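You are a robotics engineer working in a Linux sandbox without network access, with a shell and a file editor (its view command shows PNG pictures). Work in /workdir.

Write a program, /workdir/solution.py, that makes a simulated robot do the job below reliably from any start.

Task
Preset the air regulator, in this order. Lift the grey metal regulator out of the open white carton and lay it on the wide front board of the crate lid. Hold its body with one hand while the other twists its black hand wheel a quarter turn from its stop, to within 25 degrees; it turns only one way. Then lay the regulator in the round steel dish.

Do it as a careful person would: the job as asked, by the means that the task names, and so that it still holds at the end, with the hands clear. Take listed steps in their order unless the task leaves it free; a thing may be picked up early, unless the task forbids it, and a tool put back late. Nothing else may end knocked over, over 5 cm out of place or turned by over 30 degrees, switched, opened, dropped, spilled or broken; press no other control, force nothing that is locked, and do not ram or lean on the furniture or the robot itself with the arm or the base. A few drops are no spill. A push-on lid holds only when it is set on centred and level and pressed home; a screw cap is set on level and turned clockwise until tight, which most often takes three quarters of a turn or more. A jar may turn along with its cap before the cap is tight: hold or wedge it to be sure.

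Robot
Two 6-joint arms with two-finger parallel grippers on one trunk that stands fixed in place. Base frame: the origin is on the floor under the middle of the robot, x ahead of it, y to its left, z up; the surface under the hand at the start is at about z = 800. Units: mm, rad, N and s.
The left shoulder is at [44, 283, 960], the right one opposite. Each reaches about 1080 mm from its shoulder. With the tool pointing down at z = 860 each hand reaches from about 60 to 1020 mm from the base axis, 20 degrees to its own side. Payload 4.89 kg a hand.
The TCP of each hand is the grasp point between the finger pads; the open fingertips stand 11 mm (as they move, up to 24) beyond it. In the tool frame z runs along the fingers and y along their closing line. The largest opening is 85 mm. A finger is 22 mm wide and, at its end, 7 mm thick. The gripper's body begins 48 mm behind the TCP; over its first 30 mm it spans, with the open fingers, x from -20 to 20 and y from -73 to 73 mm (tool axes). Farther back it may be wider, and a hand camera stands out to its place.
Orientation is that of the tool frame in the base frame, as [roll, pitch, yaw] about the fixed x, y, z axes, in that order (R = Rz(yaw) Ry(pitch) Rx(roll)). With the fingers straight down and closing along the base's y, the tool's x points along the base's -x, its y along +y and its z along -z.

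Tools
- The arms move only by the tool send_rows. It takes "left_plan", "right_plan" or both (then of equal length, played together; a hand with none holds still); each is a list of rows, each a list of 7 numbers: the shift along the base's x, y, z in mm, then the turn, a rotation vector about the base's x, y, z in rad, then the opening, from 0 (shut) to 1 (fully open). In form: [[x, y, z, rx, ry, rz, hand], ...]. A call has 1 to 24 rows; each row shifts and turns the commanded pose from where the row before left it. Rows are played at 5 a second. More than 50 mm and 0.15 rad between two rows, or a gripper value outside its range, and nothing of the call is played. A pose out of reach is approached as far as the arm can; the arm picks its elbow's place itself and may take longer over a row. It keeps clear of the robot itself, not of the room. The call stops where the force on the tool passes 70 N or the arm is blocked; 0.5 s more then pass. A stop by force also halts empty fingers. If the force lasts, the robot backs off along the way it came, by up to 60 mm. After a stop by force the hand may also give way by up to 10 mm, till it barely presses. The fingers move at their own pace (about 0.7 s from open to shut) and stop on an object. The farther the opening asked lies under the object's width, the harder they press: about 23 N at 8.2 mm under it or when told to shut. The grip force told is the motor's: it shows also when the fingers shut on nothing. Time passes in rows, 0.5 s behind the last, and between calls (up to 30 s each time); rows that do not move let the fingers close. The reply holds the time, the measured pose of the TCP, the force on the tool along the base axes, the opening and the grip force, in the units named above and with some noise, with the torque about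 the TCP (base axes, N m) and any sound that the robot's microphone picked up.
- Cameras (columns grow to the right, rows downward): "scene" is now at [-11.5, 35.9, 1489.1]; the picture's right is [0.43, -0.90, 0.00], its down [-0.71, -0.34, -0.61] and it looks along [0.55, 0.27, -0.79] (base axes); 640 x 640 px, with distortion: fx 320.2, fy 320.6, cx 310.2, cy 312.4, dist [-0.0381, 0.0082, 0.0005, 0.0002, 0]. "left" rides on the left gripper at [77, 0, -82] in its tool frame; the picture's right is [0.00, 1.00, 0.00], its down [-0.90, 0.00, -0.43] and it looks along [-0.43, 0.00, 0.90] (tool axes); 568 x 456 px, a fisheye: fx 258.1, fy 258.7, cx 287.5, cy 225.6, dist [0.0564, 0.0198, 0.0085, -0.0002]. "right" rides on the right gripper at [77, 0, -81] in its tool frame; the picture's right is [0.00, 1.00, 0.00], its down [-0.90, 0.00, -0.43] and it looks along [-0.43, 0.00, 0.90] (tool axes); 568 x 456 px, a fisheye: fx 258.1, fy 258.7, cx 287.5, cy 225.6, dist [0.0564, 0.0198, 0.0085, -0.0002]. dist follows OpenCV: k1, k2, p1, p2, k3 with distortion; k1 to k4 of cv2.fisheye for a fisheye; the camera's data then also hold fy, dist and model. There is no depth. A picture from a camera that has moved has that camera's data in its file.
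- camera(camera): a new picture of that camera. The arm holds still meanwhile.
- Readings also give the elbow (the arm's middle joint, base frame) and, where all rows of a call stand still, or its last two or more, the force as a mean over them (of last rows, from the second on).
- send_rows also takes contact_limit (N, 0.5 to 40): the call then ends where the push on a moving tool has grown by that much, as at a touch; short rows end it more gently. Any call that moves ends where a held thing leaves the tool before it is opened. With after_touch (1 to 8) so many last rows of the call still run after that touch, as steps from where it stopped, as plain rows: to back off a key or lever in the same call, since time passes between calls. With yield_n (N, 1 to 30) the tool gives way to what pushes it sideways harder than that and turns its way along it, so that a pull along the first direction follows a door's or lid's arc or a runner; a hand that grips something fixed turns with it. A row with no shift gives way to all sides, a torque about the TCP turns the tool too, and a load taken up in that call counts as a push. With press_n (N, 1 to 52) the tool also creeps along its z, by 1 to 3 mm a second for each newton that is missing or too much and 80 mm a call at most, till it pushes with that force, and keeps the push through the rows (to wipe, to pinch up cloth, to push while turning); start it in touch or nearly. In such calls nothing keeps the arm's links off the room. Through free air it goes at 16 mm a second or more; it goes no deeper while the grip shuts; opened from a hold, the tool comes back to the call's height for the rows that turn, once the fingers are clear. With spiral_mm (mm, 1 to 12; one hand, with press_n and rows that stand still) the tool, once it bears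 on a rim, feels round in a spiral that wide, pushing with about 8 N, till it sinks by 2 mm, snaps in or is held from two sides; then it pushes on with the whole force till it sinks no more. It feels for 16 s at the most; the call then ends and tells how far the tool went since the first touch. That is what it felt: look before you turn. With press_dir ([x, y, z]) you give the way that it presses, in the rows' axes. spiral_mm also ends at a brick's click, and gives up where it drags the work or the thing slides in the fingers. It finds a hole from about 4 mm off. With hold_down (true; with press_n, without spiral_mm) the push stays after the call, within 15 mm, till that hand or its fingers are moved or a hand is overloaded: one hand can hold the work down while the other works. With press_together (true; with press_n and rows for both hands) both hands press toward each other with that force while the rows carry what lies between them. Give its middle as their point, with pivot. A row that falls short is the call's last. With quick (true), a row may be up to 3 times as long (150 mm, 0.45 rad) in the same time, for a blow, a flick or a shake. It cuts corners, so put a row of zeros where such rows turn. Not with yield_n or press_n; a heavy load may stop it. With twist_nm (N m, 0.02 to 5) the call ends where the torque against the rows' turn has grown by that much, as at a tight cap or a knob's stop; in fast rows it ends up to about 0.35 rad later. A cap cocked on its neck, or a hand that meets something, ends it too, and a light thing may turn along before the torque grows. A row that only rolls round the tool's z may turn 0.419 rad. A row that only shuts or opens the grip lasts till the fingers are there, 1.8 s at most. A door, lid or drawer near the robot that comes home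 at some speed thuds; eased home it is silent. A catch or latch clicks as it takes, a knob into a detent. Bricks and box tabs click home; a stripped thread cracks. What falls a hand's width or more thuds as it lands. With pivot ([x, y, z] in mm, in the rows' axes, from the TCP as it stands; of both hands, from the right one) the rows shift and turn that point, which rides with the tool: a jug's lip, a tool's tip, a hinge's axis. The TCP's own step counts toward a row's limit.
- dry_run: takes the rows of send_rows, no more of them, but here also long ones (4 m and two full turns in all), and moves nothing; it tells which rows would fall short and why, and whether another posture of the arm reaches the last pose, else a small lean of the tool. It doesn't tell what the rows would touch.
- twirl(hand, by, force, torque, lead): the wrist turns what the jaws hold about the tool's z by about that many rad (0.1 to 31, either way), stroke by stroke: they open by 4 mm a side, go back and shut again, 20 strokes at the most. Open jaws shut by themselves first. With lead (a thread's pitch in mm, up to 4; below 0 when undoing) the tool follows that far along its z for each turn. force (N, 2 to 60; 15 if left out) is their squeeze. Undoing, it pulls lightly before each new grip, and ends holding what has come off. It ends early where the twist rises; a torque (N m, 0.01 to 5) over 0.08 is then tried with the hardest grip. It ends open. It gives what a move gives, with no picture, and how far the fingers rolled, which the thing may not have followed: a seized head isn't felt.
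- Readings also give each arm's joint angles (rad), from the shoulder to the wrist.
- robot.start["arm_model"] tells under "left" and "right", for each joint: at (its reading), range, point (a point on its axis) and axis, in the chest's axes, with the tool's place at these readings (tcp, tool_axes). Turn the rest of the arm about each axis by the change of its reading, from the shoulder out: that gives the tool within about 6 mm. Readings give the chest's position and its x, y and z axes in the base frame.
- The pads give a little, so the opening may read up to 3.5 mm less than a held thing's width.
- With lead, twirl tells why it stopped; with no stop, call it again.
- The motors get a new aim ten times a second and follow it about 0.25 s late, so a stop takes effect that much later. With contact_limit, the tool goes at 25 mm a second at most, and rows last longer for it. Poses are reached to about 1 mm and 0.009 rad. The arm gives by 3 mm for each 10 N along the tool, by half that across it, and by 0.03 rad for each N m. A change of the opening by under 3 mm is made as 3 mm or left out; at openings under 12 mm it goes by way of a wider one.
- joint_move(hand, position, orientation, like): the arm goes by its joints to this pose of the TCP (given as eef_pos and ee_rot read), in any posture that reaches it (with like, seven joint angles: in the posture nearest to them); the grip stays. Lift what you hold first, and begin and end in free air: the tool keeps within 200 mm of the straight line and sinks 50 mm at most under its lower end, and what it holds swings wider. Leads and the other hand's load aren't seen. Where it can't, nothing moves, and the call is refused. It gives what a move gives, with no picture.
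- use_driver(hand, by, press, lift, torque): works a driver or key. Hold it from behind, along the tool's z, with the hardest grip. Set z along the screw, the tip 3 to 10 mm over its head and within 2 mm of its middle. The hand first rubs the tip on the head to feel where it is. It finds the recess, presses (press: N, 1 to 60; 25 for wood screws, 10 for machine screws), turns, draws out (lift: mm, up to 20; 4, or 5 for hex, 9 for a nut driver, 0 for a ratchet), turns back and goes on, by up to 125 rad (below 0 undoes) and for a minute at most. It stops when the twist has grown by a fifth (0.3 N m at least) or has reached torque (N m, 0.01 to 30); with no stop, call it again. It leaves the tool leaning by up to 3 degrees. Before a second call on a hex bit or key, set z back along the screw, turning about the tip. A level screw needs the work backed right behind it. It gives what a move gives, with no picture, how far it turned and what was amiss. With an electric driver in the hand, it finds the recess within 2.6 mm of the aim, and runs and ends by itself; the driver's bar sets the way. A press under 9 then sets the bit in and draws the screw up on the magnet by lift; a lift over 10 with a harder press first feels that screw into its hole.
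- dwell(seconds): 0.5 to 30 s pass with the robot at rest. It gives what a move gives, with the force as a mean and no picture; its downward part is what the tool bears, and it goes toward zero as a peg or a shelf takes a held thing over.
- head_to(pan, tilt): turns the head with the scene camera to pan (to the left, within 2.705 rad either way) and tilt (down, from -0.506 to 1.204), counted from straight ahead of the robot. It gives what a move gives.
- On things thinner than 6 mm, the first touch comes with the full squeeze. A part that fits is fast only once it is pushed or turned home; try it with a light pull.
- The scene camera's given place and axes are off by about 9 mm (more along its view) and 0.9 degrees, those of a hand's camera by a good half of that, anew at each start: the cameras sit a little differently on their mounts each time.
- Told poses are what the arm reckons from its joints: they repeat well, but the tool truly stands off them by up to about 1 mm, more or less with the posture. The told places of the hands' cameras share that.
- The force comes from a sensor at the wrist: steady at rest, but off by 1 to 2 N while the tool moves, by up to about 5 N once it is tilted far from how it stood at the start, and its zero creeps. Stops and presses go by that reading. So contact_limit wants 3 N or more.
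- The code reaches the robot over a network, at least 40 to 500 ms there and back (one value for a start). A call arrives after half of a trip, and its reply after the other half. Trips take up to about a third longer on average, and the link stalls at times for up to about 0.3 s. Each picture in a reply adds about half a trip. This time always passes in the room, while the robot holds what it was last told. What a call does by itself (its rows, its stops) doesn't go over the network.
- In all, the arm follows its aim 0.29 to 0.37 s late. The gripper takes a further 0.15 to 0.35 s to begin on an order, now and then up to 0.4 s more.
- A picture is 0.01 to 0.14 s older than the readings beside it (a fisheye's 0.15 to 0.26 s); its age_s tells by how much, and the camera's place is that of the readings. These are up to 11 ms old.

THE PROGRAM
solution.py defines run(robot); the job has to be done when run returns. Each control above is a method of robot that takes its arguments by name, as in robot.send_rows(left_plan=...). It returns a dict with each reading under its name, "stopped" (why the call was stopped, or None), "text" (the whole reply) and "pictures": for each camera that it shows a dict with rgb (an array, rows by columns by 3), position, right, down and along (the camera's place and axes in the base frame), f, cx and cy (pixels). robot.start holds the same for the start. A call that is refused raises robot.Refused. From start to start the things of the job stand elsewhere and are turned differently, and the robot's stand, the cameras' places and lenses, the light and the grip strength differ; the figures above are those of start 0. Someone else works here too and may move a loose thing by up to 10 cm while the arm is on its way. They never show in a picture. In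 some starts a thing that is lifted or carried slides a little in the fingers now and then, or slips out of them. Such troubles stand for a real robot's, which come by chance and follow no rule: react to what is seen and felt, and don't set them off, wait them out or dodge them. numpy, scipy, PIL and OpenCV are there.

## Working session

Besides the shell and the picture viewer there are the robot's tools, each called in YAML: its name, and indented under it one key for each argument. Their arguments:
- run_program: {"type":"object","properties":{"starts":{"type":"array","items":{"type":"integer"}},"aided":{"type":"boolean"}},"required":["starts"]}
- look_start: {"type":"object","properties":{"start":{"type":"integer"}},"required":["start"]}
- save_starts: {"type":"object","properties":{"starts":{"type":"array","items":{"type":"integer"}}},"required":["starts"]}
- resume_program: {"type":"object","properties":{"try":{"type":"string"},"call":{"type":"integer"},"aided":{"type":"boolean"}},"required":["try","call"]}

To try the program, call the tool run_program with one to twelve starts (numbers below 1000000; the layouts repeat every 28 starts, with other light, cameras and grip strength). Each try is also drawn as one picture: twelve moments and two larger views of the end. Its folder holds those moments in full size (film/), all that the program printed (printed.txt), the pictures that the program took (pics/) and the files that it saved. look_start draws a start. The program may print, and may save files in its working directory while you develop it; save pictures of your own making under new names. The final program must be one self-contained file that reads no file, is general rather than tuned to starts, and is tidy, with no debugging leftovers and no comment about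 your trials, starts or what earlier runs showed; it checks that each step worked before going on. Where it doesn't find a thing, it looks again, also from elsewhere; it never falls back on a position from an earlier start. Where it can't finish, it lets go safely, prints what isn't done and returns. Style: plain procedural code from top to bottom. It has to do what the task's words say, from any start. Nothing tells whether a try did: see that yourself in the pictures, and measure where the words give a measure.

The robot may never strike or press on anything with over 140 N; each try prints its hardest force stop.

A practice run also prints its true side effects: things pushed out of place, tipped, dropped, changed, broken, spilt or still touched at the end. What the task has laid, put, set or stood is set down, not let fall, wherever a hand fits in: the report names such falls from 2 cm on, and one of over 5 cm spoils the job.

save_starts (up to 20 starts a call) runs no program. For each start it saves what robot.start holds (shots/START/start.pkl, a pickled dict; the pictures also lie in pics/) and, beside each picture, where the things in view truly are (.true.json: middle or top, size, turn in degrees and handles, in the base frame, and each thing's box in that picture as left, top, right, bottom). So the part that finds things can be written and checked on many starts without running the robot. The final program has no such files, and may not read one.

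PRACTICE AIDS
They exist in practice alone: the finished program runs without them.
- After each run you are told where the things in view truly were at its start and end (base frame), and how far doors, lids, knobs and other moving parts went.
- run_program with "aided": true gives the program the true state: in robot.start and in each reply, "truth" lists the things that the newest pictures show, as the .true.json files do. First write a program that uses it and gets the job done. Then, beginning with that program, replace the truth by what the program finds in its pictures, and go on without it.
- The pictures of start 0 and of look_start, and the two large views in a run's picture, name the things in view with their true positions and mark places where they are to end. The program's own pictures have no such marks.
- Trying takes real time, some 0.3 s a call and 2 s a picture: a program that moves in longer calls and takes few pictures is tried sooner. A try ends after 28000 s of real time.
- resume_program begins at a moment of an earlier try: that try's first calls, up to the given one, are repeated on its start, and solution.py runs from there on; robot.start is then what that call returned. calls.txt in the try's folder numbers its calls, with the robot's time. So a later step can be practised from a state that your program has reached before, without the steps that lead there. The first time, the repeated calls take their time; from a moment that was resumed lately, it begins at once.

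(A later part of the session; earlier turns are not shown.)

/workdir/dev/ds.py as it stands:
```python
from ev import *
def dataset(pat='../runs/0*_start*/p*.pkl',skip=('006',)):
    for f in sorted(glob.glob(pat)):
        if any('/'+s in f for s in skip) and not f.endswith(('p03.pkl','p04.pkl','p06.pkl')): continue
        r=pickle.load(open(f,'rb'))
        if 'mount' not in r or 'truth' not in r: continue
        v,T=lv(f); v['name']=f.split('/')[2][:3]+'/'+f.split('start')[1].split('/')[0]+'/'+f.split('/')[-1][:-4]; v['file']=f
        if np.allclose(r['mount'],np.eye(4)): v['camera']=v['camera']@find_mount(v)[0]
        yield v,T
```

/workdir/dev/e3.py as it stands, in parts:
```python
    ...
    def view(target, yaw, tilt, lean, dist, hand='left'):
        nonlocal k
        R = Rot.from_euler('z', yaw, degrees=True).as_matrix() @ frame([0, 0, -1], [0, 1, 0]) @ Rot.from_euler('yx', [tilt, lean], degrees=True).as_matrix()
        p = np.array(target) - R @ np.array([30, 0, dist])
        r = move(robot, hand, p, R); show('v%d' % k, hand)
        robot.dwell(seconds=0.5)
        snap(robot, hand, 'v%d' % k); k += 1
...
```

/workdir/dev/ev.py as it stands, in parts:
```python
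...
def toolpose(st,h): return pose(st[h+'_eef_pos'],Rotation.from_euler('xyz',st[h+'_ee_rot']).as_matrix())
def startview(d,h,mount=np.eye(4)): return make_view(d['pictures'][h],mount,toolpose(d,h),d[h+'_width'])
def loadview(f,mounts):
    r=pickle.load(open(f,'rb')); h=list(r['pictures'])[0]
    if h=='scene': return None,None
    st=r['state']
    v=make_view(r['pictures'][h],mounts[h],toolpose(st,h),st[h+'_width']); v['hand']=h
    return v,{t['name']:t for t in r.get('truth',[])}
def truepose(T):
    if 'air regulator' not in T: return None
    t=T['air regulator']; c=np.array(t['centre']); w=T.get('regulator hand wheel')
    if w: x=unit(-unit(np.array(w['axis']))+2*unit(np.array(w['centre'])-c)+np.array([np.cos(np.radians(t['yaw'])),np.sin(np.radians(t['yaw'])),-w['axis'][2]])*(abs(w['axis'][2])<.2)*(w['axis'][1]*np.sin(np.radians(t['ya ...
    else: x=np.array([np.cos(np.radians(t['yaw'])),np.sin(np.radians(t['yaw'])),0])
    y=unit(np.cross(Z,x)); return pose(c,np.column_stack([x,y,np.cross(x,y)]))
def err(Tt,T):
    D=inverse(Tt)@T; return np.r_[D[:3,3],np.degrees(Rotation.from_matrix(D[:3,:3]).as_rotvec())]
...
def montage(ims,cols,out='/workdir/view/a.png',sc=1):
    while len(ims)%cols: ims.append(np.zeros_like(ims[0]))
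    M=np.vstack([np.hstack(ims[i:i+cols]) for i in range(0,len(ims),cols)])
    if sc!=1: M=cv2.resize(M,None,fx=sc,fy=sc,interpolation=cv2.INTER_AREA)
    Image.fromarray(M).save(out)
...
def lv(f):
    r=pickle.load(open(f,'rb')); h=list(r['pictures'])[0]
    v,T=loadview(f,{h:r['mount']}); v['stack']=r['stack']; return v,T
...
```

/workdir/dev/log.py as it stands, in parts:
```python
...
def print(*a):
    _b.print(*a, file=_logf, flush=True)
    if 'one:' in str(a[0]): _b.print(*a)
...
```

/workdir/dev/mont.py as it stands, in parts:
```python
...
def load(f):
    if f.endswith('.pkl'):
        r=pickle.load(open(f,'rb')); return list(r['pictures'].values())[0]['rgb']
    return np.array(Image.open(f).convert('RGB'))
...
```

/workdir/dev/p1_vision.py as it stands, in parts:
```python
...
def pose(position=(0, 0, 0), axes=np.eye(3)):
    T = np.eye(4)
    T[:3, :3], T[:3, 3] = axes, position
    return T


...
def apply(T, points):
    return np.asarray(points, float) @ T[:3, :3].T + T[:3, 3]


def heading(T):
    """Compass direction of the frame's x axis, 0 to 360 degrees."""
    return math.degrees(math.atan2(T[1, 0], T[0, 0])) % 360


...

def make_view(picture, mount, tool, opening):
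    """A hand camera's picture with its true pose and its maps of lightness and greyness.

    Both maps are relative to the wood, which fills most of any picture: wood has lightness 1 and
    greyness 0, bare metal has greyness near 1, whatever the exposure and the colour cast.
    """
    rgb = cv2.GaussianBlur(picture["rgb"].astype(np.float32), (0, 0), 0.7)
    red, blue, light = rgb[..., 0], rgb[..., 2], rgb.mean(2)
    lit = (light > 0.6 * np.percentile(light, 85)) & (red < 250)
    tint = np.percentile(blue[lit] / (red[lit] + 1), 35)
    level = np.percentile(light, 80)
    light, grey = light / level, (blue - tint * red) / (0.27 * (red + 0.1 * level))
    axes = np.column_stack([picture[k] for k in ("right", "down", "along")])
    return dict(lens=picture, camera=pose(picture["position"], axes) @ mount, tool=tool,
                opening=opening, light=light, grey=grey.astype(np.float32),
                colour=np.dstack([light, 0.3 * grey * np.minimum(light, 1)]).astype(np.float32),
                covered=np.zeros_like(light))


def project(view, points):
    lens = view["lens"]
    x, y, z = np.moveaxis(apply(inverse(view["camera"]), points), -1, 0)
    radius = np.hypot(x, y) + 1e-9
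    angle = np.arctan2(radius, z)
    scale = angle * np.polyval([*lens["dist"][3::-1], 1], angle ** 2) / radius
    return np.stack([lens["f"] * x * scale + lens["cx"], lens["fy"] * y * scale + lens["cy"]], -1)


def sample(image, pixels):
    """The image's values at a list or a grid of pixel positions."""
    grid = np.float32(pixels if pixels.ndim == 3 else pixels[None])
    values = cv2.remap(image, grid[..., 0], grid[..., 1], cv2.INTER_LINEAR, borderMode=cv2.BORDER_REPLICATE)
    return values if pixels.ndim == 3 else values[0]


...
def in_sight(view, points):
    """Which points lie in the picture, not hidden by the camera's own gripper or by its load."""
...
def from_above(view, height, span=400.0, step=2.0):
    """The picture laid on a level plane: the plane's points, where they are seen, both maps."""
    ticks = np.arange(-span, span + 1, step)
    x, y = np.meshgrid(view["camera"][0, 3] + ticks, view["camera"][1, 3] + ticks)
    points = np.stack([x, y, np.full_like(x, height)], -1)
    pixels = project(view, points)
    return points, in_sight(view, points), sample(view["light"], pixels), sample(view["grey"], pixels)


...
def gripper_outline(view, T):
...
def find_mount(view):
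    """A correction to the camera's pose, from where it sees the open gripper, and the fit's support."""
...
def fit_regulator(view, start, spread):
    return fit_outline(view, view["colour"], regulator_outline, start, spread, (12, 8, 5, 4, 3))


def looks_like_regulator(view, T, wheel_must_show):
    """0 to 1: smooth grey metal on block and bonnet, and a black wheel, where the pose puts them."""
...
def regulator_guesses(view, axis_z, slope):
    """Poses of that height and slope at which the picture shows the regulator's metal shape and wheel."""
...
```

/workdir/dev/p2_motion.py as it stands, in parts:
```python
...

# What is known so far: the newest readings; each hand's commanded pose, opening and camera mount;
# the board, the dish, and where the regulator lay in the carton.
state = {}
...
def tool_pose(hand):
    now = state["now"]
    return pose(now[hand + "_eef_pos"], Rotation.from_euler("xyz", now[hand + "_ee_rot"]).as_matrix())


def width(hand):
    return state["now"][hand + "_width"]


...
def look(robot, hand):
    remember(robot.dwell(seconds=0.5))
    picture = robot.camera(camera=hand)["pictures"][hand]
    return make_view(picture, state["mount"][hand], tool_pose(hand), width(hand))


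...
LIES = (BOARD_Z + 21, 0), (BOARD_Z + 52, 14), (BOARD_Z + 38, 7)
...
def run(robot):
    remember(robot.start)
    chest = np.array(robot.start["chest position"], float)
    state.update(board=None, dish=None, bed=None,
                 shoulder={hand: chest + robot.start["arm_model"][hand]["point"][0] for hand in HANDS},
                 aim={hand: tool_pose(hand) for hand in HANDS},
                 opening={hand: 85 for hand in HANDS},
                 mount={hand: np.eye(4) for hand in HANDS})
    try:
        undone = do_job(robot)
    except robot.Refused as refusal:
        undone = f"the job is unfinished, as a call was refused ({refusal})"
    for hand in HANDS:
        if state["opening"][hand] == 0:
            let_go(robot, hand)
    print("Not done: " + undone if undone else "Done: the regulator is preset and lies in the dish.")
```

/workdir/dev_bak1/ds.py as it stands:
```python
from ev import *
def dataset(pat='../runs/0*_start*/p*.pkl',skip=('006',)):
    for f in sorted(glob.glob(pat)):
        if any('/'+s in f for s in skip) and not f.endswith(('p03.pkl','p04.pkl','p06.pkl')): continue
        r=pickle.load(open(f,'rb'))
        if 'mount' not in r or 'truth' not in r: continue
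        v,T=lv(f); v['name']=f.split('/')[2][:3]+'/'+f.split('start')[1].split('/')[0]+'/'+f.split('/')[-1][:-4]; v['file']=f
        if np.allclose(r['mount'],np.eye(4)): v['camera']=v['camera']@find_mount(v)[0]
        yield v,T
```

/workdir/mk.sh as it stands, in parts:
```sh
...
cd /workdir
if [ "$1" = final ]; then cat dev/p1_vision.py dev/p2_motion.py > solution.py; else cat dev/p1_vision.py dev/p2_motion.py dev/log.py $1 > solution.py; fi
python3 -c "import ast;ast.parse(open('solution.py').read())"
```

View /workdir/view/a.png

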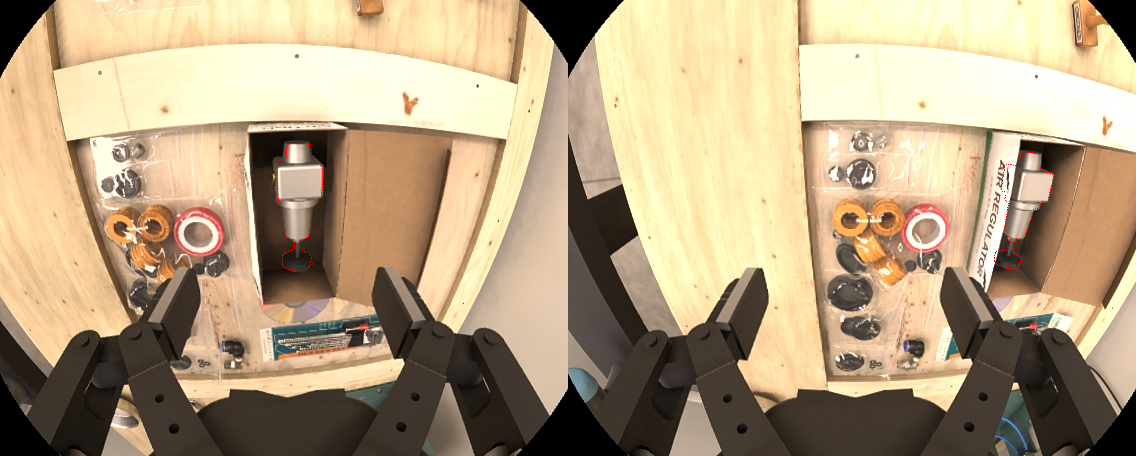

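```bash
cd /workdir/dev && cat > /tmp/d2.py <<'EOF'
import sys; sys.path.insert(0,'/workdir/dev')
from ds import *
exec(open('/workdir/dev/p2_motion.py').read())
ims=[]
for n in (1,2,3,4,6,9):
    r=pickle.load(open('../runs/018_start1243/p%02d.pkl'%n,'rb')); h=list(r['pictures'])[0]
    v,T=loadview('../runs/018_start1243/p%02d.pkl'%n,{h:np.eye(4)})
    m,s=find_mount(v); print(n,h,'%.2f'%s,err(np.eye(4),m),'used',err(np.eye(4),r['mount']))
    rgb=v['lens']['rgb']; print('   clipped red %.2f'%np.mean(rgb[...,0]>=250))
    if n in (1,3):
        v['camera']=v['camera']@m
        im=cv2.resize(rgb,None,fx=1.5,fy=1.5)
        for q in project(v,apply(v['tool'],gripper_outline(v,v['tool'])[0])): cv2.circle(im,tuple(np.int32(q*1.5+.25).tolist()),1,(255,0,0),-1)
        ims.append(im)
        ims.append(cv2.resize(cv2.applyColorMap(np.uint8(np.clip(v['grey']*80+60,0,255)),cv2.COLORMAP_JET)[...,::-1],None,fx=1.5,fy=1.5))
montage(ims,2)
v,T=lv('../runs/018_start1243/p03.pkl'); Tt=truepose(T); state['board']=505
for h,sl in LIES:
    for g in regulator_guesses(v,h,sl):
        G,s=fit_regulator(v,g,(10,10,8,8,8,8)); print(h,g[:3,3],round(heading(g)),'%.2f %.2f'%(s,looks_like_regulator(v,G,True)),err(Tt,G))
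EOF
python3 /tmp/d2.py
```

```text
1 left 0.98 [ 0.1  2.4 -3.3 -0.2  0.5  0.1] used [0. 0. 0. 0. 0. 0.]
   clipped red 0.40
2 right 0.91 [-6.  -1.2 -8.3  0.2 -0.2 -0.1] used [0. 0. 0. 0. 0. 0.]
   clipped red 0.06
3 left 0.92 [-0.1  2.1 -3.2 -0.2  0.4  0.2] used [ 0.1  2.4 -3.3 -0.2  0.5  0.1]
   clipped red 0.34
4 left 0.93 [-0.   2.1 -3.2 -0.2  0.4  0.2] used [ 0.1  2.4 -3.3 -0.2  0.5  0.1]
   clipped red 0.10
6 left 0.93 [-0.4  2.4 -3.2 -0.1  0.4  0.1] used [ 0.1  2.4 -3.3 -0.2  0.5  0.1]
   clipped red 0.46
9 left 0.93 [-0.2  1.8 -3.2 -0.3  0.4  0.1] used [ 0.1  2.4 -3.3 -0.2  0.5  0.1]
   clipped red 0.32
838.0 [1042.6  263.4  838. ] 220 0.28 1.00 [-118.7   91.1   11.3  -19.     2.2  -55.4]
838.0 [902.6 261.4 838. ] 320 0.24 0.67 [-119.1  -42.7   18.    -5.2   -2.2   52.8]
838.0 [986.6 261.4 838. ] 220 0.23 0.72 [-118.    36.4   15.7    1.1   13.8  -50.8]
838.0 [ 950.6 -100.6  838. ] 180 0.44 0.00 [240.   -8.6  13.7   5.8  -6.3 -84.3]
838.0 [848.6 261.4 838. ] 320 0.23 1.00 [-122.4  -92.1   18.5    3.3   12.    50.9]
838.0 [928.6 283.4 838. ] 300 0.25 1.00 [-140.2  -19.4   16.4   -8.5    3.9   34.3]
838.0 [1190.6  257.4  838. ] 230 0.28 0.04 [-101.9  246.    11.2  -25.9   10.1  -43.9]
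838.0 [976.6 285.4 838. ] 270 0.28 0.78 [-143.1   27.8   16.9    7.5   -9.2   -1.8]
869.0 [994.6 255.4 869. ] 210 0.36 1.00 [-115.7   44.9   55.7  -30.6   -5.2  -65.4]
869.0 [888.6 255.4 869. ] 330 0.32 0.16 [-116.7  -58.1   55.2    6.7   10.8   58.9]
869.0 [1048.6  255.4  869. ] 210 0.37 1.00 [-115.2   91.2   47.8  -29.5   -4.5  -63.9]
869.0 [952.6 -60.6 869. ] 180 0.51 0.00 [183.5  -4.3  57.8 -14.2 -20.9 -99.1]
869.0 [836.6 255.4 869. ] 330 0.34 1.00 [-120.9 -109.7   59.4   32.8   -8.2   62.7]
869.0 [908.6 279.4 869. ] 310 0.26 1.00 [-140.7  -40.1   53.7   -6.3   -1.4   38. ]
869.0 [1030.6  255.4  869. ] 320 0.16 0.00 [-108.9   79.3   37.5    1.7   -9.1   43.1]
869.0 [940.6 -12.6 869. ] 210 0.40 0.00 [145.7  -9.2  47.7 -10.8 -23.7 -69.1]
855.0 [894.6 255.4 855. ] 330 0.32 0.19 [-116.4  -51.5   49.5   -1.6   13.    57.2]
855.0 [996.6 253.4 855. ] 210 0.29 1.00 [-116.4   50.7   39.   -24.5    0.2  -60.7]
855.0 [950.6 -78.6 855. ] 180 0.46 0.00 [222.5  -7.9  25.6   2.   -7.4 -90.8]
855.0 [1050.6  255.4  855. ] 210 0.24 1.00 [-115.8   92.8   24.8  -13.6    6.1  -56. ]
855.0 [846.6 263.4 855. ] 320 0.21 1.00 [-120.8  -93.9   28.5    4.5   11.4   51.9]
855.0 [912.6 279.4 855. ] 310 0.24 1.00 [-134.6  -40.4   33.2    2.9    1.3   45.1]
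855.0 [1020.6  275.4  855. ] 240 0.22 0.05 [-125.5   68.9   26.2   -6.9   -5.3  -27.6]
855.0 [1186.6  257.4  855. ] 220 0.34 0.00 [-111.2  226.    28.9  -24.8    0.8  -57.3]
```

View /workdir/view/a.png

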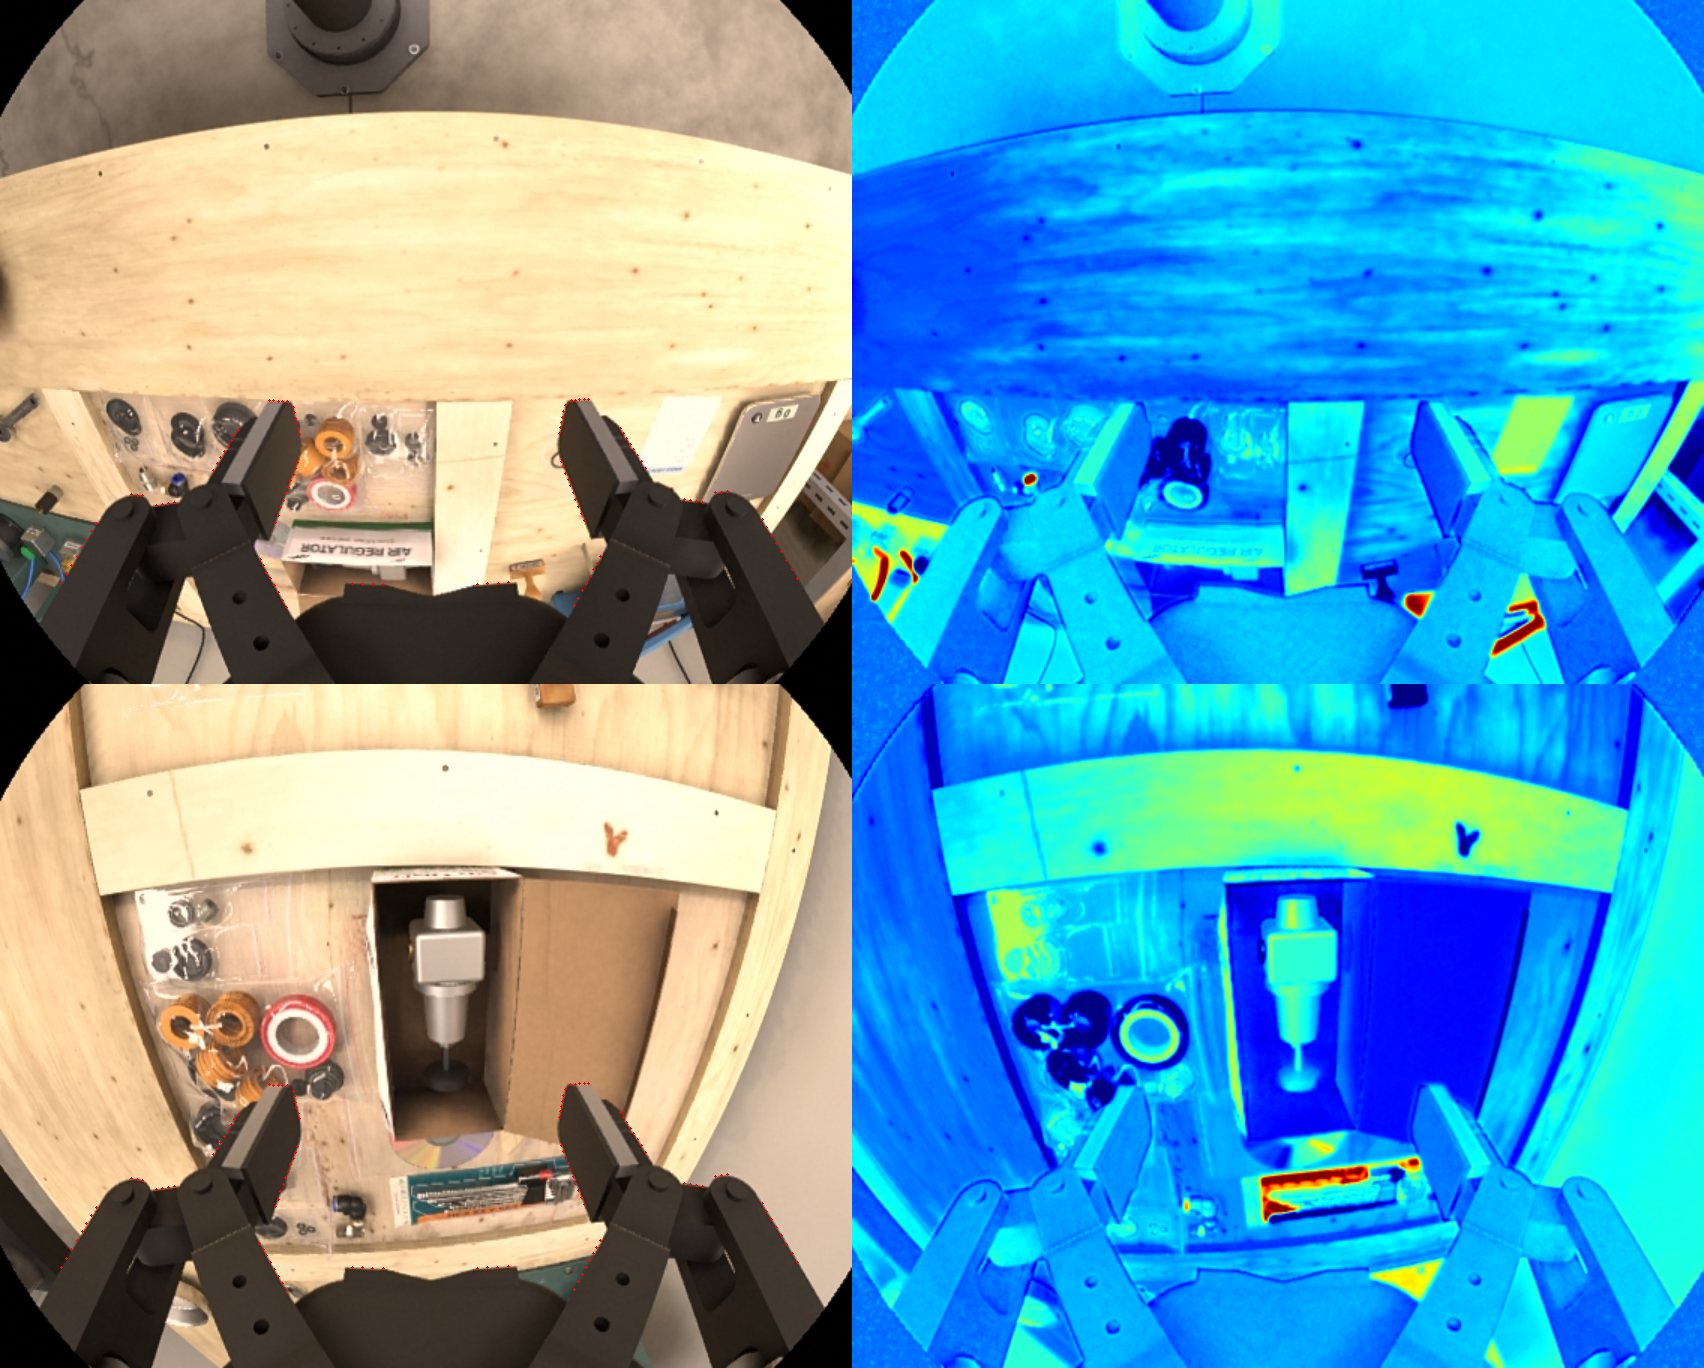

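save_starts:
  starts: [2800,2801,2802,2803,2804,2805,2806,2807,2808,2809,2810,2811,2812,2813,2814,2815,2816,2817,2818,2819]

```text
shots/2800: start.pkl, pics/000_scene.true.json, pics/000_right.true.json, pics/000_left.true.json
shots/2801: start.pkl, pics/000_scene.true.json, pics/000_right.true.json, pics/000_left.true.json
shots/2802: start.pkl, pics/000_scene.true.json, pics/000_right.true.json, pics/000_left.true.json
shots/2803: start.pkl, pics/000_scene.true.json, pics/000_right.true.json, pics/000_left.true.json
shots/2804: start.pkl, pics/000_scene.true.json, pics/000_right.true.json, pics/000_left.true.json
shots/2805: start.pkl, pics/000_scene.true.json, pics/000_right.true.json, pics/000_left.true.json
shots/2806: start.pkl, pics/000_scene.true.json, pics/000_right.true.json, pics/000_left.true.json
shots/2807: start.pkl, pics/000_scene.true.json, pics/000_right.true.json, pics/000_left.true.json
shots/2808: start.pkl, pics/000_scene.true.json, pics/000_right.true.json, pics/000_left.true.json
shots/2809: start.pkl, pics/000_scene.true.json, pics/000_right.true.json, pics/000_left.true.json
shots/2810: start.pkl, pics/000_scene.true.json, pics/000_right.true.json, pics/000_left.true.json
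shots/2811: start.pkl, pics/000_scene.true.json, pics/000_right.true.json, pics/000_left.true.json
shots/2812: start.pkl, pics/000_scene.true.json, pics/000_right.true.json, pics/000_left.true.json
shots/2813: start.pkl, pics/000_scene.true.json, pics/000_right.true.json, pics/000_left.true.json
shots/2814: start.pkl, pics/000_scene.true.json, pics/000_right.true.json, pics/000_left.true.json
shots/2815: start.pkl, pics/000_scene.true.json, pics/000_right.true.json, pics/000_left.true.json
shots/2816: start.pkl, pics/000_scene.true.json, pics/000_right.true.json, pics/000_left.true.json
shots/2817: start.pkl, pics/000_scene.true.json, pics/000_right.true.json, pics/000_left.true.json
shots/2818: start.pkl, pics/000_scene.true.json, pics/000_right.true.json, pics/000_left.true.json
shots/2819: start.pkl, pics/000_scene.true.json, pics/000_right.true.json, pics/000_left.true.json
```

```bash
cd /workdir && ls shots | tr '\n' ' '; nproc
```

```text
0 1 10 11 12 13 14 15 16 17 18 19 2 2800 2801 2802 2803 2804 2805 2806 2807 2808 2809 2810 2811 2812 2813 2814 2815 2816 2817 2818 2819 3 4 5 6 7 8 9 2
```

save_starts:
  starts: [5600,5601,5602,5603,5604,5605,5606,5607,5608,5609,5610,5611,5612,5613,5614,5615,5616,5617,5618,5619]

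```text
shots/5600: start.pkl, pics/000_scene.true.json, pics/000_right.true.json, pics/000_left.true.json
shots/5601: start.pkl, pics/000_scene.true.json, pics/000_right.true.json, pics/000_left.true.json
shots/5602: start.pkl, pics/000_scene.true.json, pics/000_right.true.json, pics/000_left.true.json
shots/5603: start.pkl, pics/000_scene.true.json, pics/000_right.true.json, pics/000_left.true.json
shots/5604: start.pkl, pics/000_scene.true.json, pics/000_right.true.json, pics/000_left.true.json
shots/5605: start.pkl, pics/000_scene.true.json, pics/000_right.true.json, pics/000_left.true.json
shots/5606: start.pkl, pics/000_scene.true.json, pics/000_right.true.json, pics/000_left.true.json
shots/5607: start.pkl, pics/000_scene.true.json, pics/000_right.true.json, pics/000_left.true.json
shots/5608: start.pkl, pics/000_scene.true.json, pics/000_right.true.json, pics/000_left.true.json
shots/5609: start.pkl, pics/000_scene.true.json, pics/000_right.true.json, pics/000_left.true.json
shots/5610: start.pkl, pics/000_scene.true.json, pics/000_right.true.json, pics/000_left.true.json
shots/5611: start.pkl, pics/000_scene.true.json, pics/000_right.true.json, pics/000_left.true.json
shots/5612: start.pkl, pics/000_scene.true.json, pics/000_right.true.json, pics/000_left.true.json
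shots/5613: start.pkl, pics/000_scene.true.json, pics/000_right.true.json, pics/000_left.true.json
shots/5614: start.pkl, pics/000_scene.true.json, pics/000_right.true.json, pics/000_left.true.json
shots/5615: start.pkl, pics/000_scene.true.json, pics/000_right.true.json, pics/000_left.true.json
shots/5616: start.pkl, pics/000_scene.true.json, pics/000_right.true.json, pics/000_left.true.json
shots/5617: start.pkl, pics/000_scene.true.json, pics/000_right.true.json, pics/000_left.true.json
shots/5618: start.pkl, pics/000_scene.true.json, pics/000_right.true.json, pics/000_left.true.json
shots/5619: start.pkl, pics/000_scene.true.json, pics/000_right.true.json, pics/000_left.true.json
```

save_starts:
  starts: [28000,28001,28002,28003,28004,28005,28006,28007,28008,28009,28010,28011,28012,28013,28014,28015,28016,28017,28018,28019]

```text
shots/28000: start.pkl, pics/000_scene.true.json, pics/000_right.true.json, pics/000_left.true.json
shots/28001: start.pkl, pics/000_scene.true.json, pics/000_right.true.json, pics/000_left.true.json
shots/28002: start.pkl, pics/000_scene.true.json, pics/000_right.true.json, pics/000_left.true.json
shots/28003: start.pkl, pics/000_scene.true.json, pics/000_right.true.json, pics/000_left.true.json
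shots/28004: start.pkl, pics/000_scene.true.json, pics/000_right.true.json, pics/000_left.true.json
shots/28005: start.pkl, pics/000_scene.true.json, pics/000_right.true.json, pics/000_left.true.json
shots/28006: start.pkl, pics/000_scene.true.json, pics/000_right.true.json, pics/000_left.true.json
shots/28007: start.pkl, pics/000_scene.true.json, pics/000_right.true.json, pics/000_left.true.json
shots/28008: start.pkl, pics/000_scene.true.json, pics/000_right.true.json, pics/000_left.true.json
shots/28009: start.pkl, pics/000_scene.true.json, pics/000_right.true.json, pics/000_left.true.json
shots/28010: start.pkl, pics/000_scene.true.json, pics/000_right.true.json, pics/000_left.true.json
shots/28011: start.pkl, pics/000_scene.true.json, pics/000_right.true.json, pics/000_left.true.json
shots/28012: start.pkl, pics/000_scene.true.json, pics/000_right.true.json, pics/000_left.true.json
shots/28013: start.pkl, pics/000_scene.true.json, pics/000_right.true.json, pics/000_left.true.json
shots/28014: start.pkl, pics/000_scene.true.json, pics/000_right.true.json, pics/000_left.true.json
shots/28015: start.pkl, pics/000_scene.true.json, pics/000_right.true.json, pics/000_left.true.json
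shots/28016: start.pkl, pics/000_scene.true.json, pics/000_right.true.json, pics/000_left.true.json
shots/28017: start.pkl, pics/000_scene.true.json, pics/000_right.true.json, pics/000_left.true.json
shots/28018: start.pkl, pics/000_scene.true.json, pics/000_right.true.json, pics/000_left.true.json
shots/28019: start.pkl, pics/000_scene.true.json, pics/000_right.true.json, pics/000_left.true.json
```

save_starts:
  starts: [280000,280001,280002,280003,280004,280005,280006,280007,280008,280009,280010,280011,280012,280013,280014,280015,280016,280017,280018,280019]

```text
shots/280000: start.pkl, pics/000_scene.true.json, pics/000_right.true.json, pics/000_left.true.json
shots/280001: start.pkl, pics/000_scene.true.json, pics/000_right.true.json, pics/000_left.true.json
shots/280002: start.pkl, pics/000_scene.true.json, pics/000_right.true.json, pics/000_left.true.json
shots/280003: start.pkl, pics/000_scene.true.json, pics/000_right.true.json, pics/000_left.true.json
shots/280004: start.pkl, pics/000_scene.true.json, pics/000_right.true.json, pics/000_left.true.json
shots/280005: start.pkl, pics/000_scene.true.json, pics/000_right.true.json, pics/000_left.true.json
shots/280006: start.pkl, pics/000_scene.true.json, pics/000_right.true.json, pics/000_left.true.json
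shots/280007: start.pkl, pics/000_scene.true.json, pics/000_right.true.json, pics/000_left.true.json
shots/280008: start.pkl, pics/000_scene.true.json, pics/000_right.true.json, pics/000_left.true.json
shots/280009: start.pkl, pics/000_scene.true.json, pics/000_right.true.json, pics/000_left.true.json
shots/280010: start.pkl, pics/000_scene.true.json, pics/000_right.true.json, pics/000_left.true.json
shots/280011: start.pkl, pics/000_scene.true.json, pics/000_right.true.json, pics/000_left.true.json
shots/280012: start.pkl, pics/000_scene.true.json, pics/000_right.true.json, pics/000_left.true.json
shots/280013: start.pkl, pics/000_scene.true.json, pics/000_right.true.json, pics/000_left.true.json
shots/280014: start.pkl, pics/000_scene.true.json, pics/000_right.true.json, pics/000_left.true.json
shots/280015: start.pkl, pics/000_scene.true.json, pics/000_right.true.json, pics/000_left.true.json
shots/280016: start.pkl, pics/000_scene.true.json, pics/000_right.true.json, pics/000_left.true.json
shots/280017: start.pkl, pics/000_scene.true.json, pics/000_right.true.json, pics/000_left.true.json
shots/280018: start.pkl, pics/000_scene.true.json, pics/000_right.true.json, pics/000_left.true.json
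shots/280019: start.pkl, pics/000_scene.true.json, pics/000_right.true.json, pics/000_left.true.json
```

```bash
cd /workdir && cat > /tmp/expo.py <<'EOF'
import sys; sys.path.insert(0,'/workdir/dev')
from ds import *
rows=[]
def stats(name,h,rgb):
    f=cv2.GaussianBlur(rgb.astype(np.float32),(0,0),.7); L=f.mean(2); lit=(L>.6*np.percentile(L,85))&(f[...,0]<250)
    tint=np.percentile(f[...,2][lit]/(f[...,0][lit]+1),35); g=np.percentile(f[...,1][lit]/(f[...,0][lit]+1),35)
    c=rgb[400:440,260:310].astype(np.float32); noise=(c-cv2.GaussianBlur(c,(0,0),2)).std()
    G=cv2.cvtColor(rgb,cv2.COLOR_RGB2GRAY).astype(np.float32); G1=cv2.GaussianBlur(G,(0,0),.6); G2=cv2.GaussianBlur(G,(0,0),2)
    gm=lambda I:np.percentile(np.hypot(*np.gradient(I))[60:400,100:470],99.7)
    rows.append((name,h,np.percentile(L,80),np.mean(rgb.max(2)>=250),tint,g,noise,gm(G1)/gm(G2),c.mean()))
for d in sorted(glob.glob('/workdir/shots/*')):
    s=pickle.load(open(d+'/start.pkl','rb'))
    for h in ('left','right'): stats(os.path.basename(d),h,s['pictures'][h]['rgb'])
for n in (1,2):
    r=pickle.load(open('/workdir/runs/018_start1243/p%02d.pkl'%n,'rb')); h=list(r['pictures'])[0]; stats('R1243',h,r['pictures'][h]['rgb'])
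A=np.array([r[2:] for r in rows])
for i,k in enumerate('level clipped b/r g/r noise sharp palm'.split()):
    o=np.argsort(A[:,i]); f=lambda j:'%s%s %.2f'%(rows[j][0],rows[j][1][0],A[j,i])
    print(k,'| lo',', '.join(f(j) for j in o[:4]),'| med %.2f'%np.median(A[:,i]),'| hi',', '.join(f(j) for j in o[::-1][:7]))
EOF
python3 /tmp/expo.py
```

```text
level | lo 19r 142.67, 11r 150.21, 7r 153.61, 28014r 153.64 | med 183.77 | hi 2811l 236.44, 2809l 235.88, 5619l 232.65, R1243l 224.60, 17l 224.06, 280000l 223.82, 4l 223.21
clipped | lo 0r 0.00, 11r 0.00, 14l 0.00, 17r 0.00 | med 0.00 | hi R1243l 0.40, 5603l 0.29, 2811l 0.28, 17l 0.25, 2809l 0.24, 4l 0.22, 3l 0.22
b/r | lo 280001r 0.64, 2800r 0.65, R1243l 0.65, 5609l 0.66 | med 0.77 | hi 5600l 0.93, 5618r 0.91, 280019r 0.89, 5607r 0.88, 28004r 0.88, 28008r 0.87, 280015l 0.87
g/r | lo 280001r 0.83, R1243l 0.83, 28003l 0.86, 28014r 0.86 | med 0.92 | hi 5618r 1.02, 5600l 1.02, 280019r 1.02, 8l 0.99, 28008r 0.99, 5607r 0.98, 28004r 0.98
noise | lo 5618r 0.66, 2813l 0.66, 280016r 0.68, R1243r 0.68 | med 9.48 | hi 2817r 22.18, 2818r 21.81, 2819l 21.41, 5600l 21.24, 28010l 20.44, 28009l 20.08, 28006l 18.99
sharp | lo 5608l 1.66, 5603l 1.66, 28011l 1.68, 280002l 1.68 | med 2.06 | hi 5610r 2.58, 2809r 2.52, 280018r 2.52, 280005r 2.51, 2800l 2.48, 2800r 2.47, 2818r 2.45
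palm | lo 28014r 26.74, 3r 26.88, 28009r 28.55, 5618r 29.96 | med 58.21 | hi 5615l 181.34, 5601l 178.55, 5616r 177.80, 2817r 173.05, 15l 169.92, 2807l 155.98, 10r 155.29
```

```bash
cd /workdir/dev; cat > /tmp/gs.py <<'EOF'
import sys; sys.path.insert(0,'/workdir/dev')
from ds import *
R=[]
for f in sorted(glob.glob('../runs/01[1378]_start*/p*.pkl')):
    r=pickle.load(open(f,'rb'))
    if 'find_regulator' not in r['stack'] and 'hover_over' not in r['stack']: continue
    v,T=lv(f); Tt=truepose(T)
    if Tt is None: continue
    P=apply(Tt,[(x,y,26) for x in (-32,-22,-12) for y in (-14,0,14)]+[(x,0,18) for x in (20,30,40)])
    if not in_sight(v,P).all(): continue
    rgb=cv2.GaussianBlur(v['lens']['rgb'].astype(np.float32),(0,0),.7); L=rgb.mean(2); lit=(L>.6*np.percentile(L,85))&(rgb[...,0]<250)
    tint=np.percentile(rgb[...,2][lit]/(rgb[...,0][lit]+1),35)
    px=project(v,P); m=np.median(sample(rgb,px),0); g=np.median(sample(v['grey'],px)); l=np.median(sample(v['light'],px))
    R.append((tint,g,(m[2]/m[0]/tint-1)/.35,l,m.max(),Tt[2,3]<835,np.mean(rgb[...,0]>=250),int(f.split('start')[1].split('/')[0])))
R=np.array(R); np.set_printoptions(precision=2)
for c in (1,0):
  for lo,hi in ((0,.68),(.68,.73),(.73,.78),(.78,.83),(.83,1)):
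    S=R[(R[:,0]>=lo)&(R[:,0]<hi)&(R[:,5]==c)]
    if len(S): print('carton' if c else 'board ',lo,hi,len(S),'add',np.percentile(S[:,1],[0,50,100]),'mul',np.percentile(S[:,2],[0,50,100]),'light',np.percentile(S[:,3],[0,50,100]),'max',S[:,4].max().round())
print(R[np.argsort(R[:,2])[:6]]); print(R[np.argsort(-R[:,6])[:6]])
EOF
python3 /tmp/gs.py
```

```text
carton 0 0.68 3 add [0.41 0.51 0.58] mul [0.54 0.72 0.8 ] light [0.6  0.85 0.92] max 239.0
carton 0.68 0.73 2 add [0.74 0.77 0.8 ] mul [0.9  0.92 0.93] light [0.87 0.89 0.9 ] max 180.0
carton 0.73 0.78 33 add [0.05 0.75 0.83] mul [0.01 0.85 0.96] light [0.59 0.89 1.  ] max 205.0
carton 0.78 0.83 37 add [0.48 0.6  0.86] mul [0.51 0.68 0.95] light [0.58 0.74 1.  ] max 191.0
carton 0.83 1 27 add [0.47 0.61 0.88] mul [0.46 0.64 0.89] light [0.62 0.69 0.97] max 198.0
board  0 0.68 2 add [0.66 0.71 0.76] mul [0.87 0.92 0.97] light [0.85 0.97 1.09] max 197.0
board  0.68 0.73 59 add [0.7  0.8  0.85] mul [0.8  0.94 1.02] light [0.66 0.83 1.38] max 249.0
board  0.73 0.78 99 add [0.69 0.84 0.91] mul [0.66 0.94 1.03] light [0.63 0.98 1.44] max 254.0
board  0.78 0.83 50 add [0.69 0.87 0.93] mul [0.74 0.94 1.01] light [0.64 1.   1.34] max 249.0
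board  0.83 1 17 add [0.86 0.91 0.98] mul [0.9  0.93 0.98] light [0.73 1.   1.14] max 234.0
[[   0.76    0.05    0.01    0.77  205.45    1.      0.46 1243.  ]
 [   0.84    0.47    0.46    0.64  139.64    1.      0.1     3.  ]
 [   0.84    0.5     0.5     0.69  122.06    1.      0.     35.  ]
 [   0.88    0.54    0.51    0.71  146.49    1.      0.02  339.  ]
 [   0.8     0.48    0.51    0.65  146.85    1.      0.09   17.  ]
 [   0.89    0.49    0.51    0.64  132.33    1.      0.    791.  ]]
[[   0.76    0.05    0.01    0.77  205.45    1.      0.46 1243.  ]
 [   0.65    0.41    0.54    0.92  239.28    1.      0.45 1243.  ]
 [   0.63    0.51    0.72    0.6   148.88    1.      0.36 1243.  ]
 [   0.62    0.58    0.8     0.85  209.02    1.      0.32 1243.  ]
 [   0.78    0.86    0.93    1.02  226.96    0.      0.13   38.  ]
 [   0.82    0.59    0.64    0.63  137.86    1.      0.1  1130.  ]]
```

```bash
cd /workdir/dev && cat > /tmp/gs2.py <<'EOF'
import sys; sys.path.insert(0,'/workdir/dev')
from ds import *
for d in ('018_start1243','013_start3','017_start35','018_start339','018_start791','011_start17','017_start38','018_start113'):
    print(d)
    rows=[]
    for f in sorted(glob.glob('../runs/%s/p*.pkl'%d))[:11]:
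        r=pickle.load(open(f,'rb'))
        if 'left' not in r['pictures']: continue
        v,T=lv(f); Tt=truepose(T)
        rgb=cv2.GaussianBlur(v['lens']['rgb'].astype(np.float32),(0,0),.7); L=rgb.mean(2); lit=(L>.6*np.percentile(L,85))&(rgb[...,0]<250)
        ratio=rgb[...,2][lit]/(rgb[...,0][lit]+1)
        palm=np.median(rgb[435:452,260:310].reshape(-1,3),0); palm=rgb[435:452,260:310].mean((0,1))
        m='  - '
        if Tt is not None:
            P=apply(Tt,[(x,y,26) for x in (-32,-22,-12) for y in (-14,0,14)])
            if in_sight(v,P).all(): q=np.median(sample(rgb,project(v,P)),0); m='%.2f'%(q[2]/q[0])
        rows.append((f[-7:-4],'%.2f'%np.percentile(ratio,35),'%.2f'%np.percentile(ratio,15),'%.2f'%(palm[2]/palm[0]),m,'%3.0f '%np.percentile(L,80)))
    for k,n in enumerate(('pic  ','t35  ','t15  ','palm ','metal','level')): print('  ',n,' '.join('%4s'%r[k] for r in rows))
EOF
python3 /tmp/gs2.py
```

```text
018_start1243
   pic    p01  p03  p04  p05  p06  p07  p08  p09  p10  p11
   t35   0.65 0.62 0.63 0.63 0.65 0.62 0.62 0.63 0.65 0.76
   t15   0.62 0.54 0.59 0.61 0.52 0.61 0.61 0.61 0.61 0.68
   palm  0.76 0.69 0.66 0.71 0.69 0.67 0.71 0.69 0.68 0.72
   metal   -  0.80   -  0.79 0.77   -    -    -    -  0.75
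   level 225  221  194  221  230  204  222  213  214  236 
013_start3
   pic    p01  p03  p04  p05  p06  p07  p08  p09  p10  p11
   t35   0.74 0.77 0.82 0.77 0.84 0.78 0.77 0.78 0.81 0.73
   t15   0.73 0.73 0.77 0.73 0.78 0.73 0.74 0.73 0.77 0.72
   palm  0.93 0.82 0.79 0.83 0.81 0.81 0.80 0.81 0.80 0.79
   metal   -  1.00 0.99 0.99 1.00 1.00 1.02 1.00 0.99 0.95
   level 198  187  184  200  214  181  191  178  211  184 
017_start35
   pic    p01  p03  p04  p05  p06  p07  p09  p10  p11
   t35   0.75 0.79 0.84 0.75 0.76 0.75 0.76 0.75 0.76
   t15   0.74 0.74 0.80 0.73 0.75 0.73 0.75 0.73 0.74
   palm  0.96 0.85 0.83 0.85 0.86 0.79 0.85 0.84 0.82
   metal   -  1.01 1.01 0.98 1.01 0.98 1.01 0.99 0.99
   level 178  167  176  160  184  190  186  164  164 
018_start339
   pic    p01  p03  p04  p05  p06  p07  p08  p09  p10  p11
   t35   0.81 0.83 0.88 0.81 0.81 0.81 0.81 0.81 0.80 0.80
   t15   0.80 0.80 0.85 0.78 0.80 0.78 0.80 0.79 0.79 0.77
   palm  0.86 0.84 0.82 0.94 0.80 0.84 0.80 0.80 0.87 0.76
   metal   -  1.05 1.04 1.07 1.09 1.07 1.01 1.07 1.08 1.07
   level 202  193  204  184  191  193  184  175  169  180 
018_start791
   pic    p01  p03  p04  p05  p06  p07  p09  p10  p11
   t35   0.81 0.83 0.89 0.80 0.81 0.80 0.81 0.81 0.81
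   t15   0.80 0.80 0.85 0.79 0.80 0.79 0.80 0.79 0.80
   palm  1.07 0.94 0.91 0.96 0.96 0.85 0.96 0.93 0.90
   metal   -  1.05 1.06 1.07 1.09 1.08 1.09 1.08 1.08
   level 218  188  201  181  203  192  193  193  199 
011_start17
   pic    p01  p03  p04  p05  p06  p07  p08  p09  p10  p11
   t35   0.74 0.75 0.80 0.73 0.74 0.72 0.74 0.73 0.73 0.73
   t15   0.73 0.72 0.76 0.72 0.72 0.71 0.72 0.72 0.72 0.71
   palm  0.94 0.82 0.81 0.81 0.82 0.76 0.82 0.84 0.83 0.86
   metal   -  0.95 0.96 0.96 0.98 0.96 0.97 0.99 0.98 0.97
   level 198  189  220  191  197  177  186  182  181  192 
017_start38
   pic    p01  p03  p04  p05  p06  p07  p08  p09  p10  p11
   t35   0.78 0.78 0.83 0.77 0.78 0.77 0.78 0.78 0.78 0.77
   t15   0.76 0.71 0.79 0.75 0.76 0.75 0.76 0.76 0.76 0.76
   palm  1.00 0.88 0.87 0.85 0.87 0.81 0.87 0.87 0.88 0.84
   metal 0.95 1.01 1.00 1.04 1.04 1.01 1.03 1.03 1.04 1.01
   level 211  183  201  184  185  185  188  190  218  208 
018_start113
   pic    p01  p03  p04  p05  p06  p07
   t35   0.71 0.73 0.77 0.71 0.71 0.70
   t15   0.70 0.69 0.73 0.69 0.70 0.68
   palm  0.90 0.78 0.77 0.76 0.77 0.71
   metal 0.95 0.97 0.96 0.92 0.95 0.93
   level 187  162  177  166  163  162 
```

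```bash
cd /workdir/dev && cp p1_vision.py /tmp/p1_old.py && cp p2_motion.py /tmp/p2_old.py && python3 - <<'EOF'
p='p1_vision.py'; s=open(p).read()
old=s[s.index('def make_view('):s.index('def project(')]
new='''def wood_tint(picture):
    """Blue over red of the wood, in a picture that the bare board mostly fills."""
    rgb = cv2.GaussianBlur(picture["rgb"].astype(np.float32), (0, 0), 1.5)
    red, blue, light = rgb[..., 0], rgb[..., 2], rgb.mean(2)
    lit = light > 0.6 * np.percentile(light, 85)
    return float(np.percentile(blue[lit] / (red[lit] + 1), 12))


def make_view(picture, mount, tint, tool, opening):
    """A hand camera's picture with its true pose and its maps of lightness and greyness.

    Both maps are relative to the wood, which fills most of any picture: wood has lightness 1 and
    greyness 0, bare metal has greyness near 1, whatever the exposure and the colour cast.
    Overexposed wood looks grey too, so the map of glare tells where the colour is lost.
    """
    rgb = cv2.GaussianBlur(picture["rgb"].astype(np.float32), (0, 0), 0.7)
    red, blue, light = rgb[..., 0], rgb[..., 2], rgb.mean(2)
    level = np.percentile(light, 80)
    light, grey = light / level, np.float32((blue / tint - red) / (0.33 * (red + 0.1 * level)))
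    axes = np.column_stack([picture[k] for k in ("right", "down", "along")])
    return dict(lens=picture, camera=pose(picture["position"], axes) @ mount, tool=tool,
                opening=opening, light=light, grey=grey, glare=np.clip((red - 246) / 6, 0, 1),
                colour=np.dstack([light, 0.26 * grey * np.minimum(light, 1)]).astype(np.float32),
                covered=np.zeros_like(light))


'''
s=s.replace(old,new)
s=s.replace('''    return points, in_sight(view, points), sample(view["light"], pixels), sample(view["grey"], pixels)
''','''    light, grey, glare = (sample(view[name], pixels) for name in ("light", "grey", "glare"))
    return points, in_sight(view, points), light, grey * (1 - 0.75 * glare)
''')
open(p,'w').write(s)
p='p2_motion.py'; s=open(p).read()
s=s.replace('''    return make_view(picture, state["mount"][hand], tool_pose(hand), width(hand))
''','''    if hand not in state["tint"]:
        state["tint"][hand] = wood_tint(picture)
    return make_view(picture, state["mount"][hand], state["tint"][hand], tool_pose(hand), width(hand))
''')
s=s.replace("state.update(board=None, dish=None, bed=None,\n","state.update(board=None, dish=None, bed=None, tint={},\n")
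s=s.replace("""# What is known so far: the newest readings; each hand's commanded pose, opening and camera mount;
# the board, the dish, and where the regulator lay in the carton.""","""# What is known so far: the newest readings; each hand's commanded pose and opening, its camera's
# mount and tint; the board, the dish, and where the regulator lay in the carton.""")
open(p,'w').write(s)
p='ev.py'; s=open(p).read()
s=s.replace("def startview(d,h,mount=np.eye(4)): return make_view(d['pictures'][h],mount,toolpose(d,h),d[h+'_width'])","""def startview(d,h,mount=np.eye(4)): return make_view(d['pictures'][h],mount,wood_tint(d['pictures'][h]),toolpose(d,h),d[h+'_width'])
def firstpic(f,h):
    for g in sorted(glob.glob(os.path.dirname(f)+'/p*.pkl')):
        r=pickle.load(open(g,'rb'))
        if h in r['pictures']: return r['pictures'][h]""")
s=s.replace("v=make_view(r['pictures'][h],mounts[h],toolpose(st,h)","v=make_view(r['pictures'][h],mounts[h],wood_tint(firstpic(f,h)),toolpose(st,h)")
open(p,'w').write(s)
EOF
cat > /tmp/gm.py <<'EOF'
import sys; sys.path.insert(0,'/workdir/dev')
from ds import *
ims=[]
for f in sys.argv[1:]:
    v,T=lv('../runs/%s.pkl'%f)
    ims.append(v['lens']['rgb'])
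    g=v['grey']*(1-.75*v['glare'])
    im=np.ascontiguousarray(cv2.applyColorMap(np.uint8(np.clip(g*128+32,0,255)),cv2.COLORMAP_JET)[...,::-1])
    for k,x in enumerate(np.arange(0,1.6,.25)):
        c=cv2.applyColorMap(np.uint8([[x*128+32]]),cv2.COLORMAP_JET)[0,0,::-1]; im[:16,k*40:k*40+40]=c; cv2.putText(im,'%.2f'%x,(k*40+2,12),0,.4,(0,0,0))
    ims.append(im)
montage(ims,4,sc=.8)
EOF
python3 /tmp/gm.py 018_start1243/p03 018_start1243/p02 018_start791/p03 018_start791/p04 013_start3/p04 017_start38/p19
```

```text
(no output)
```

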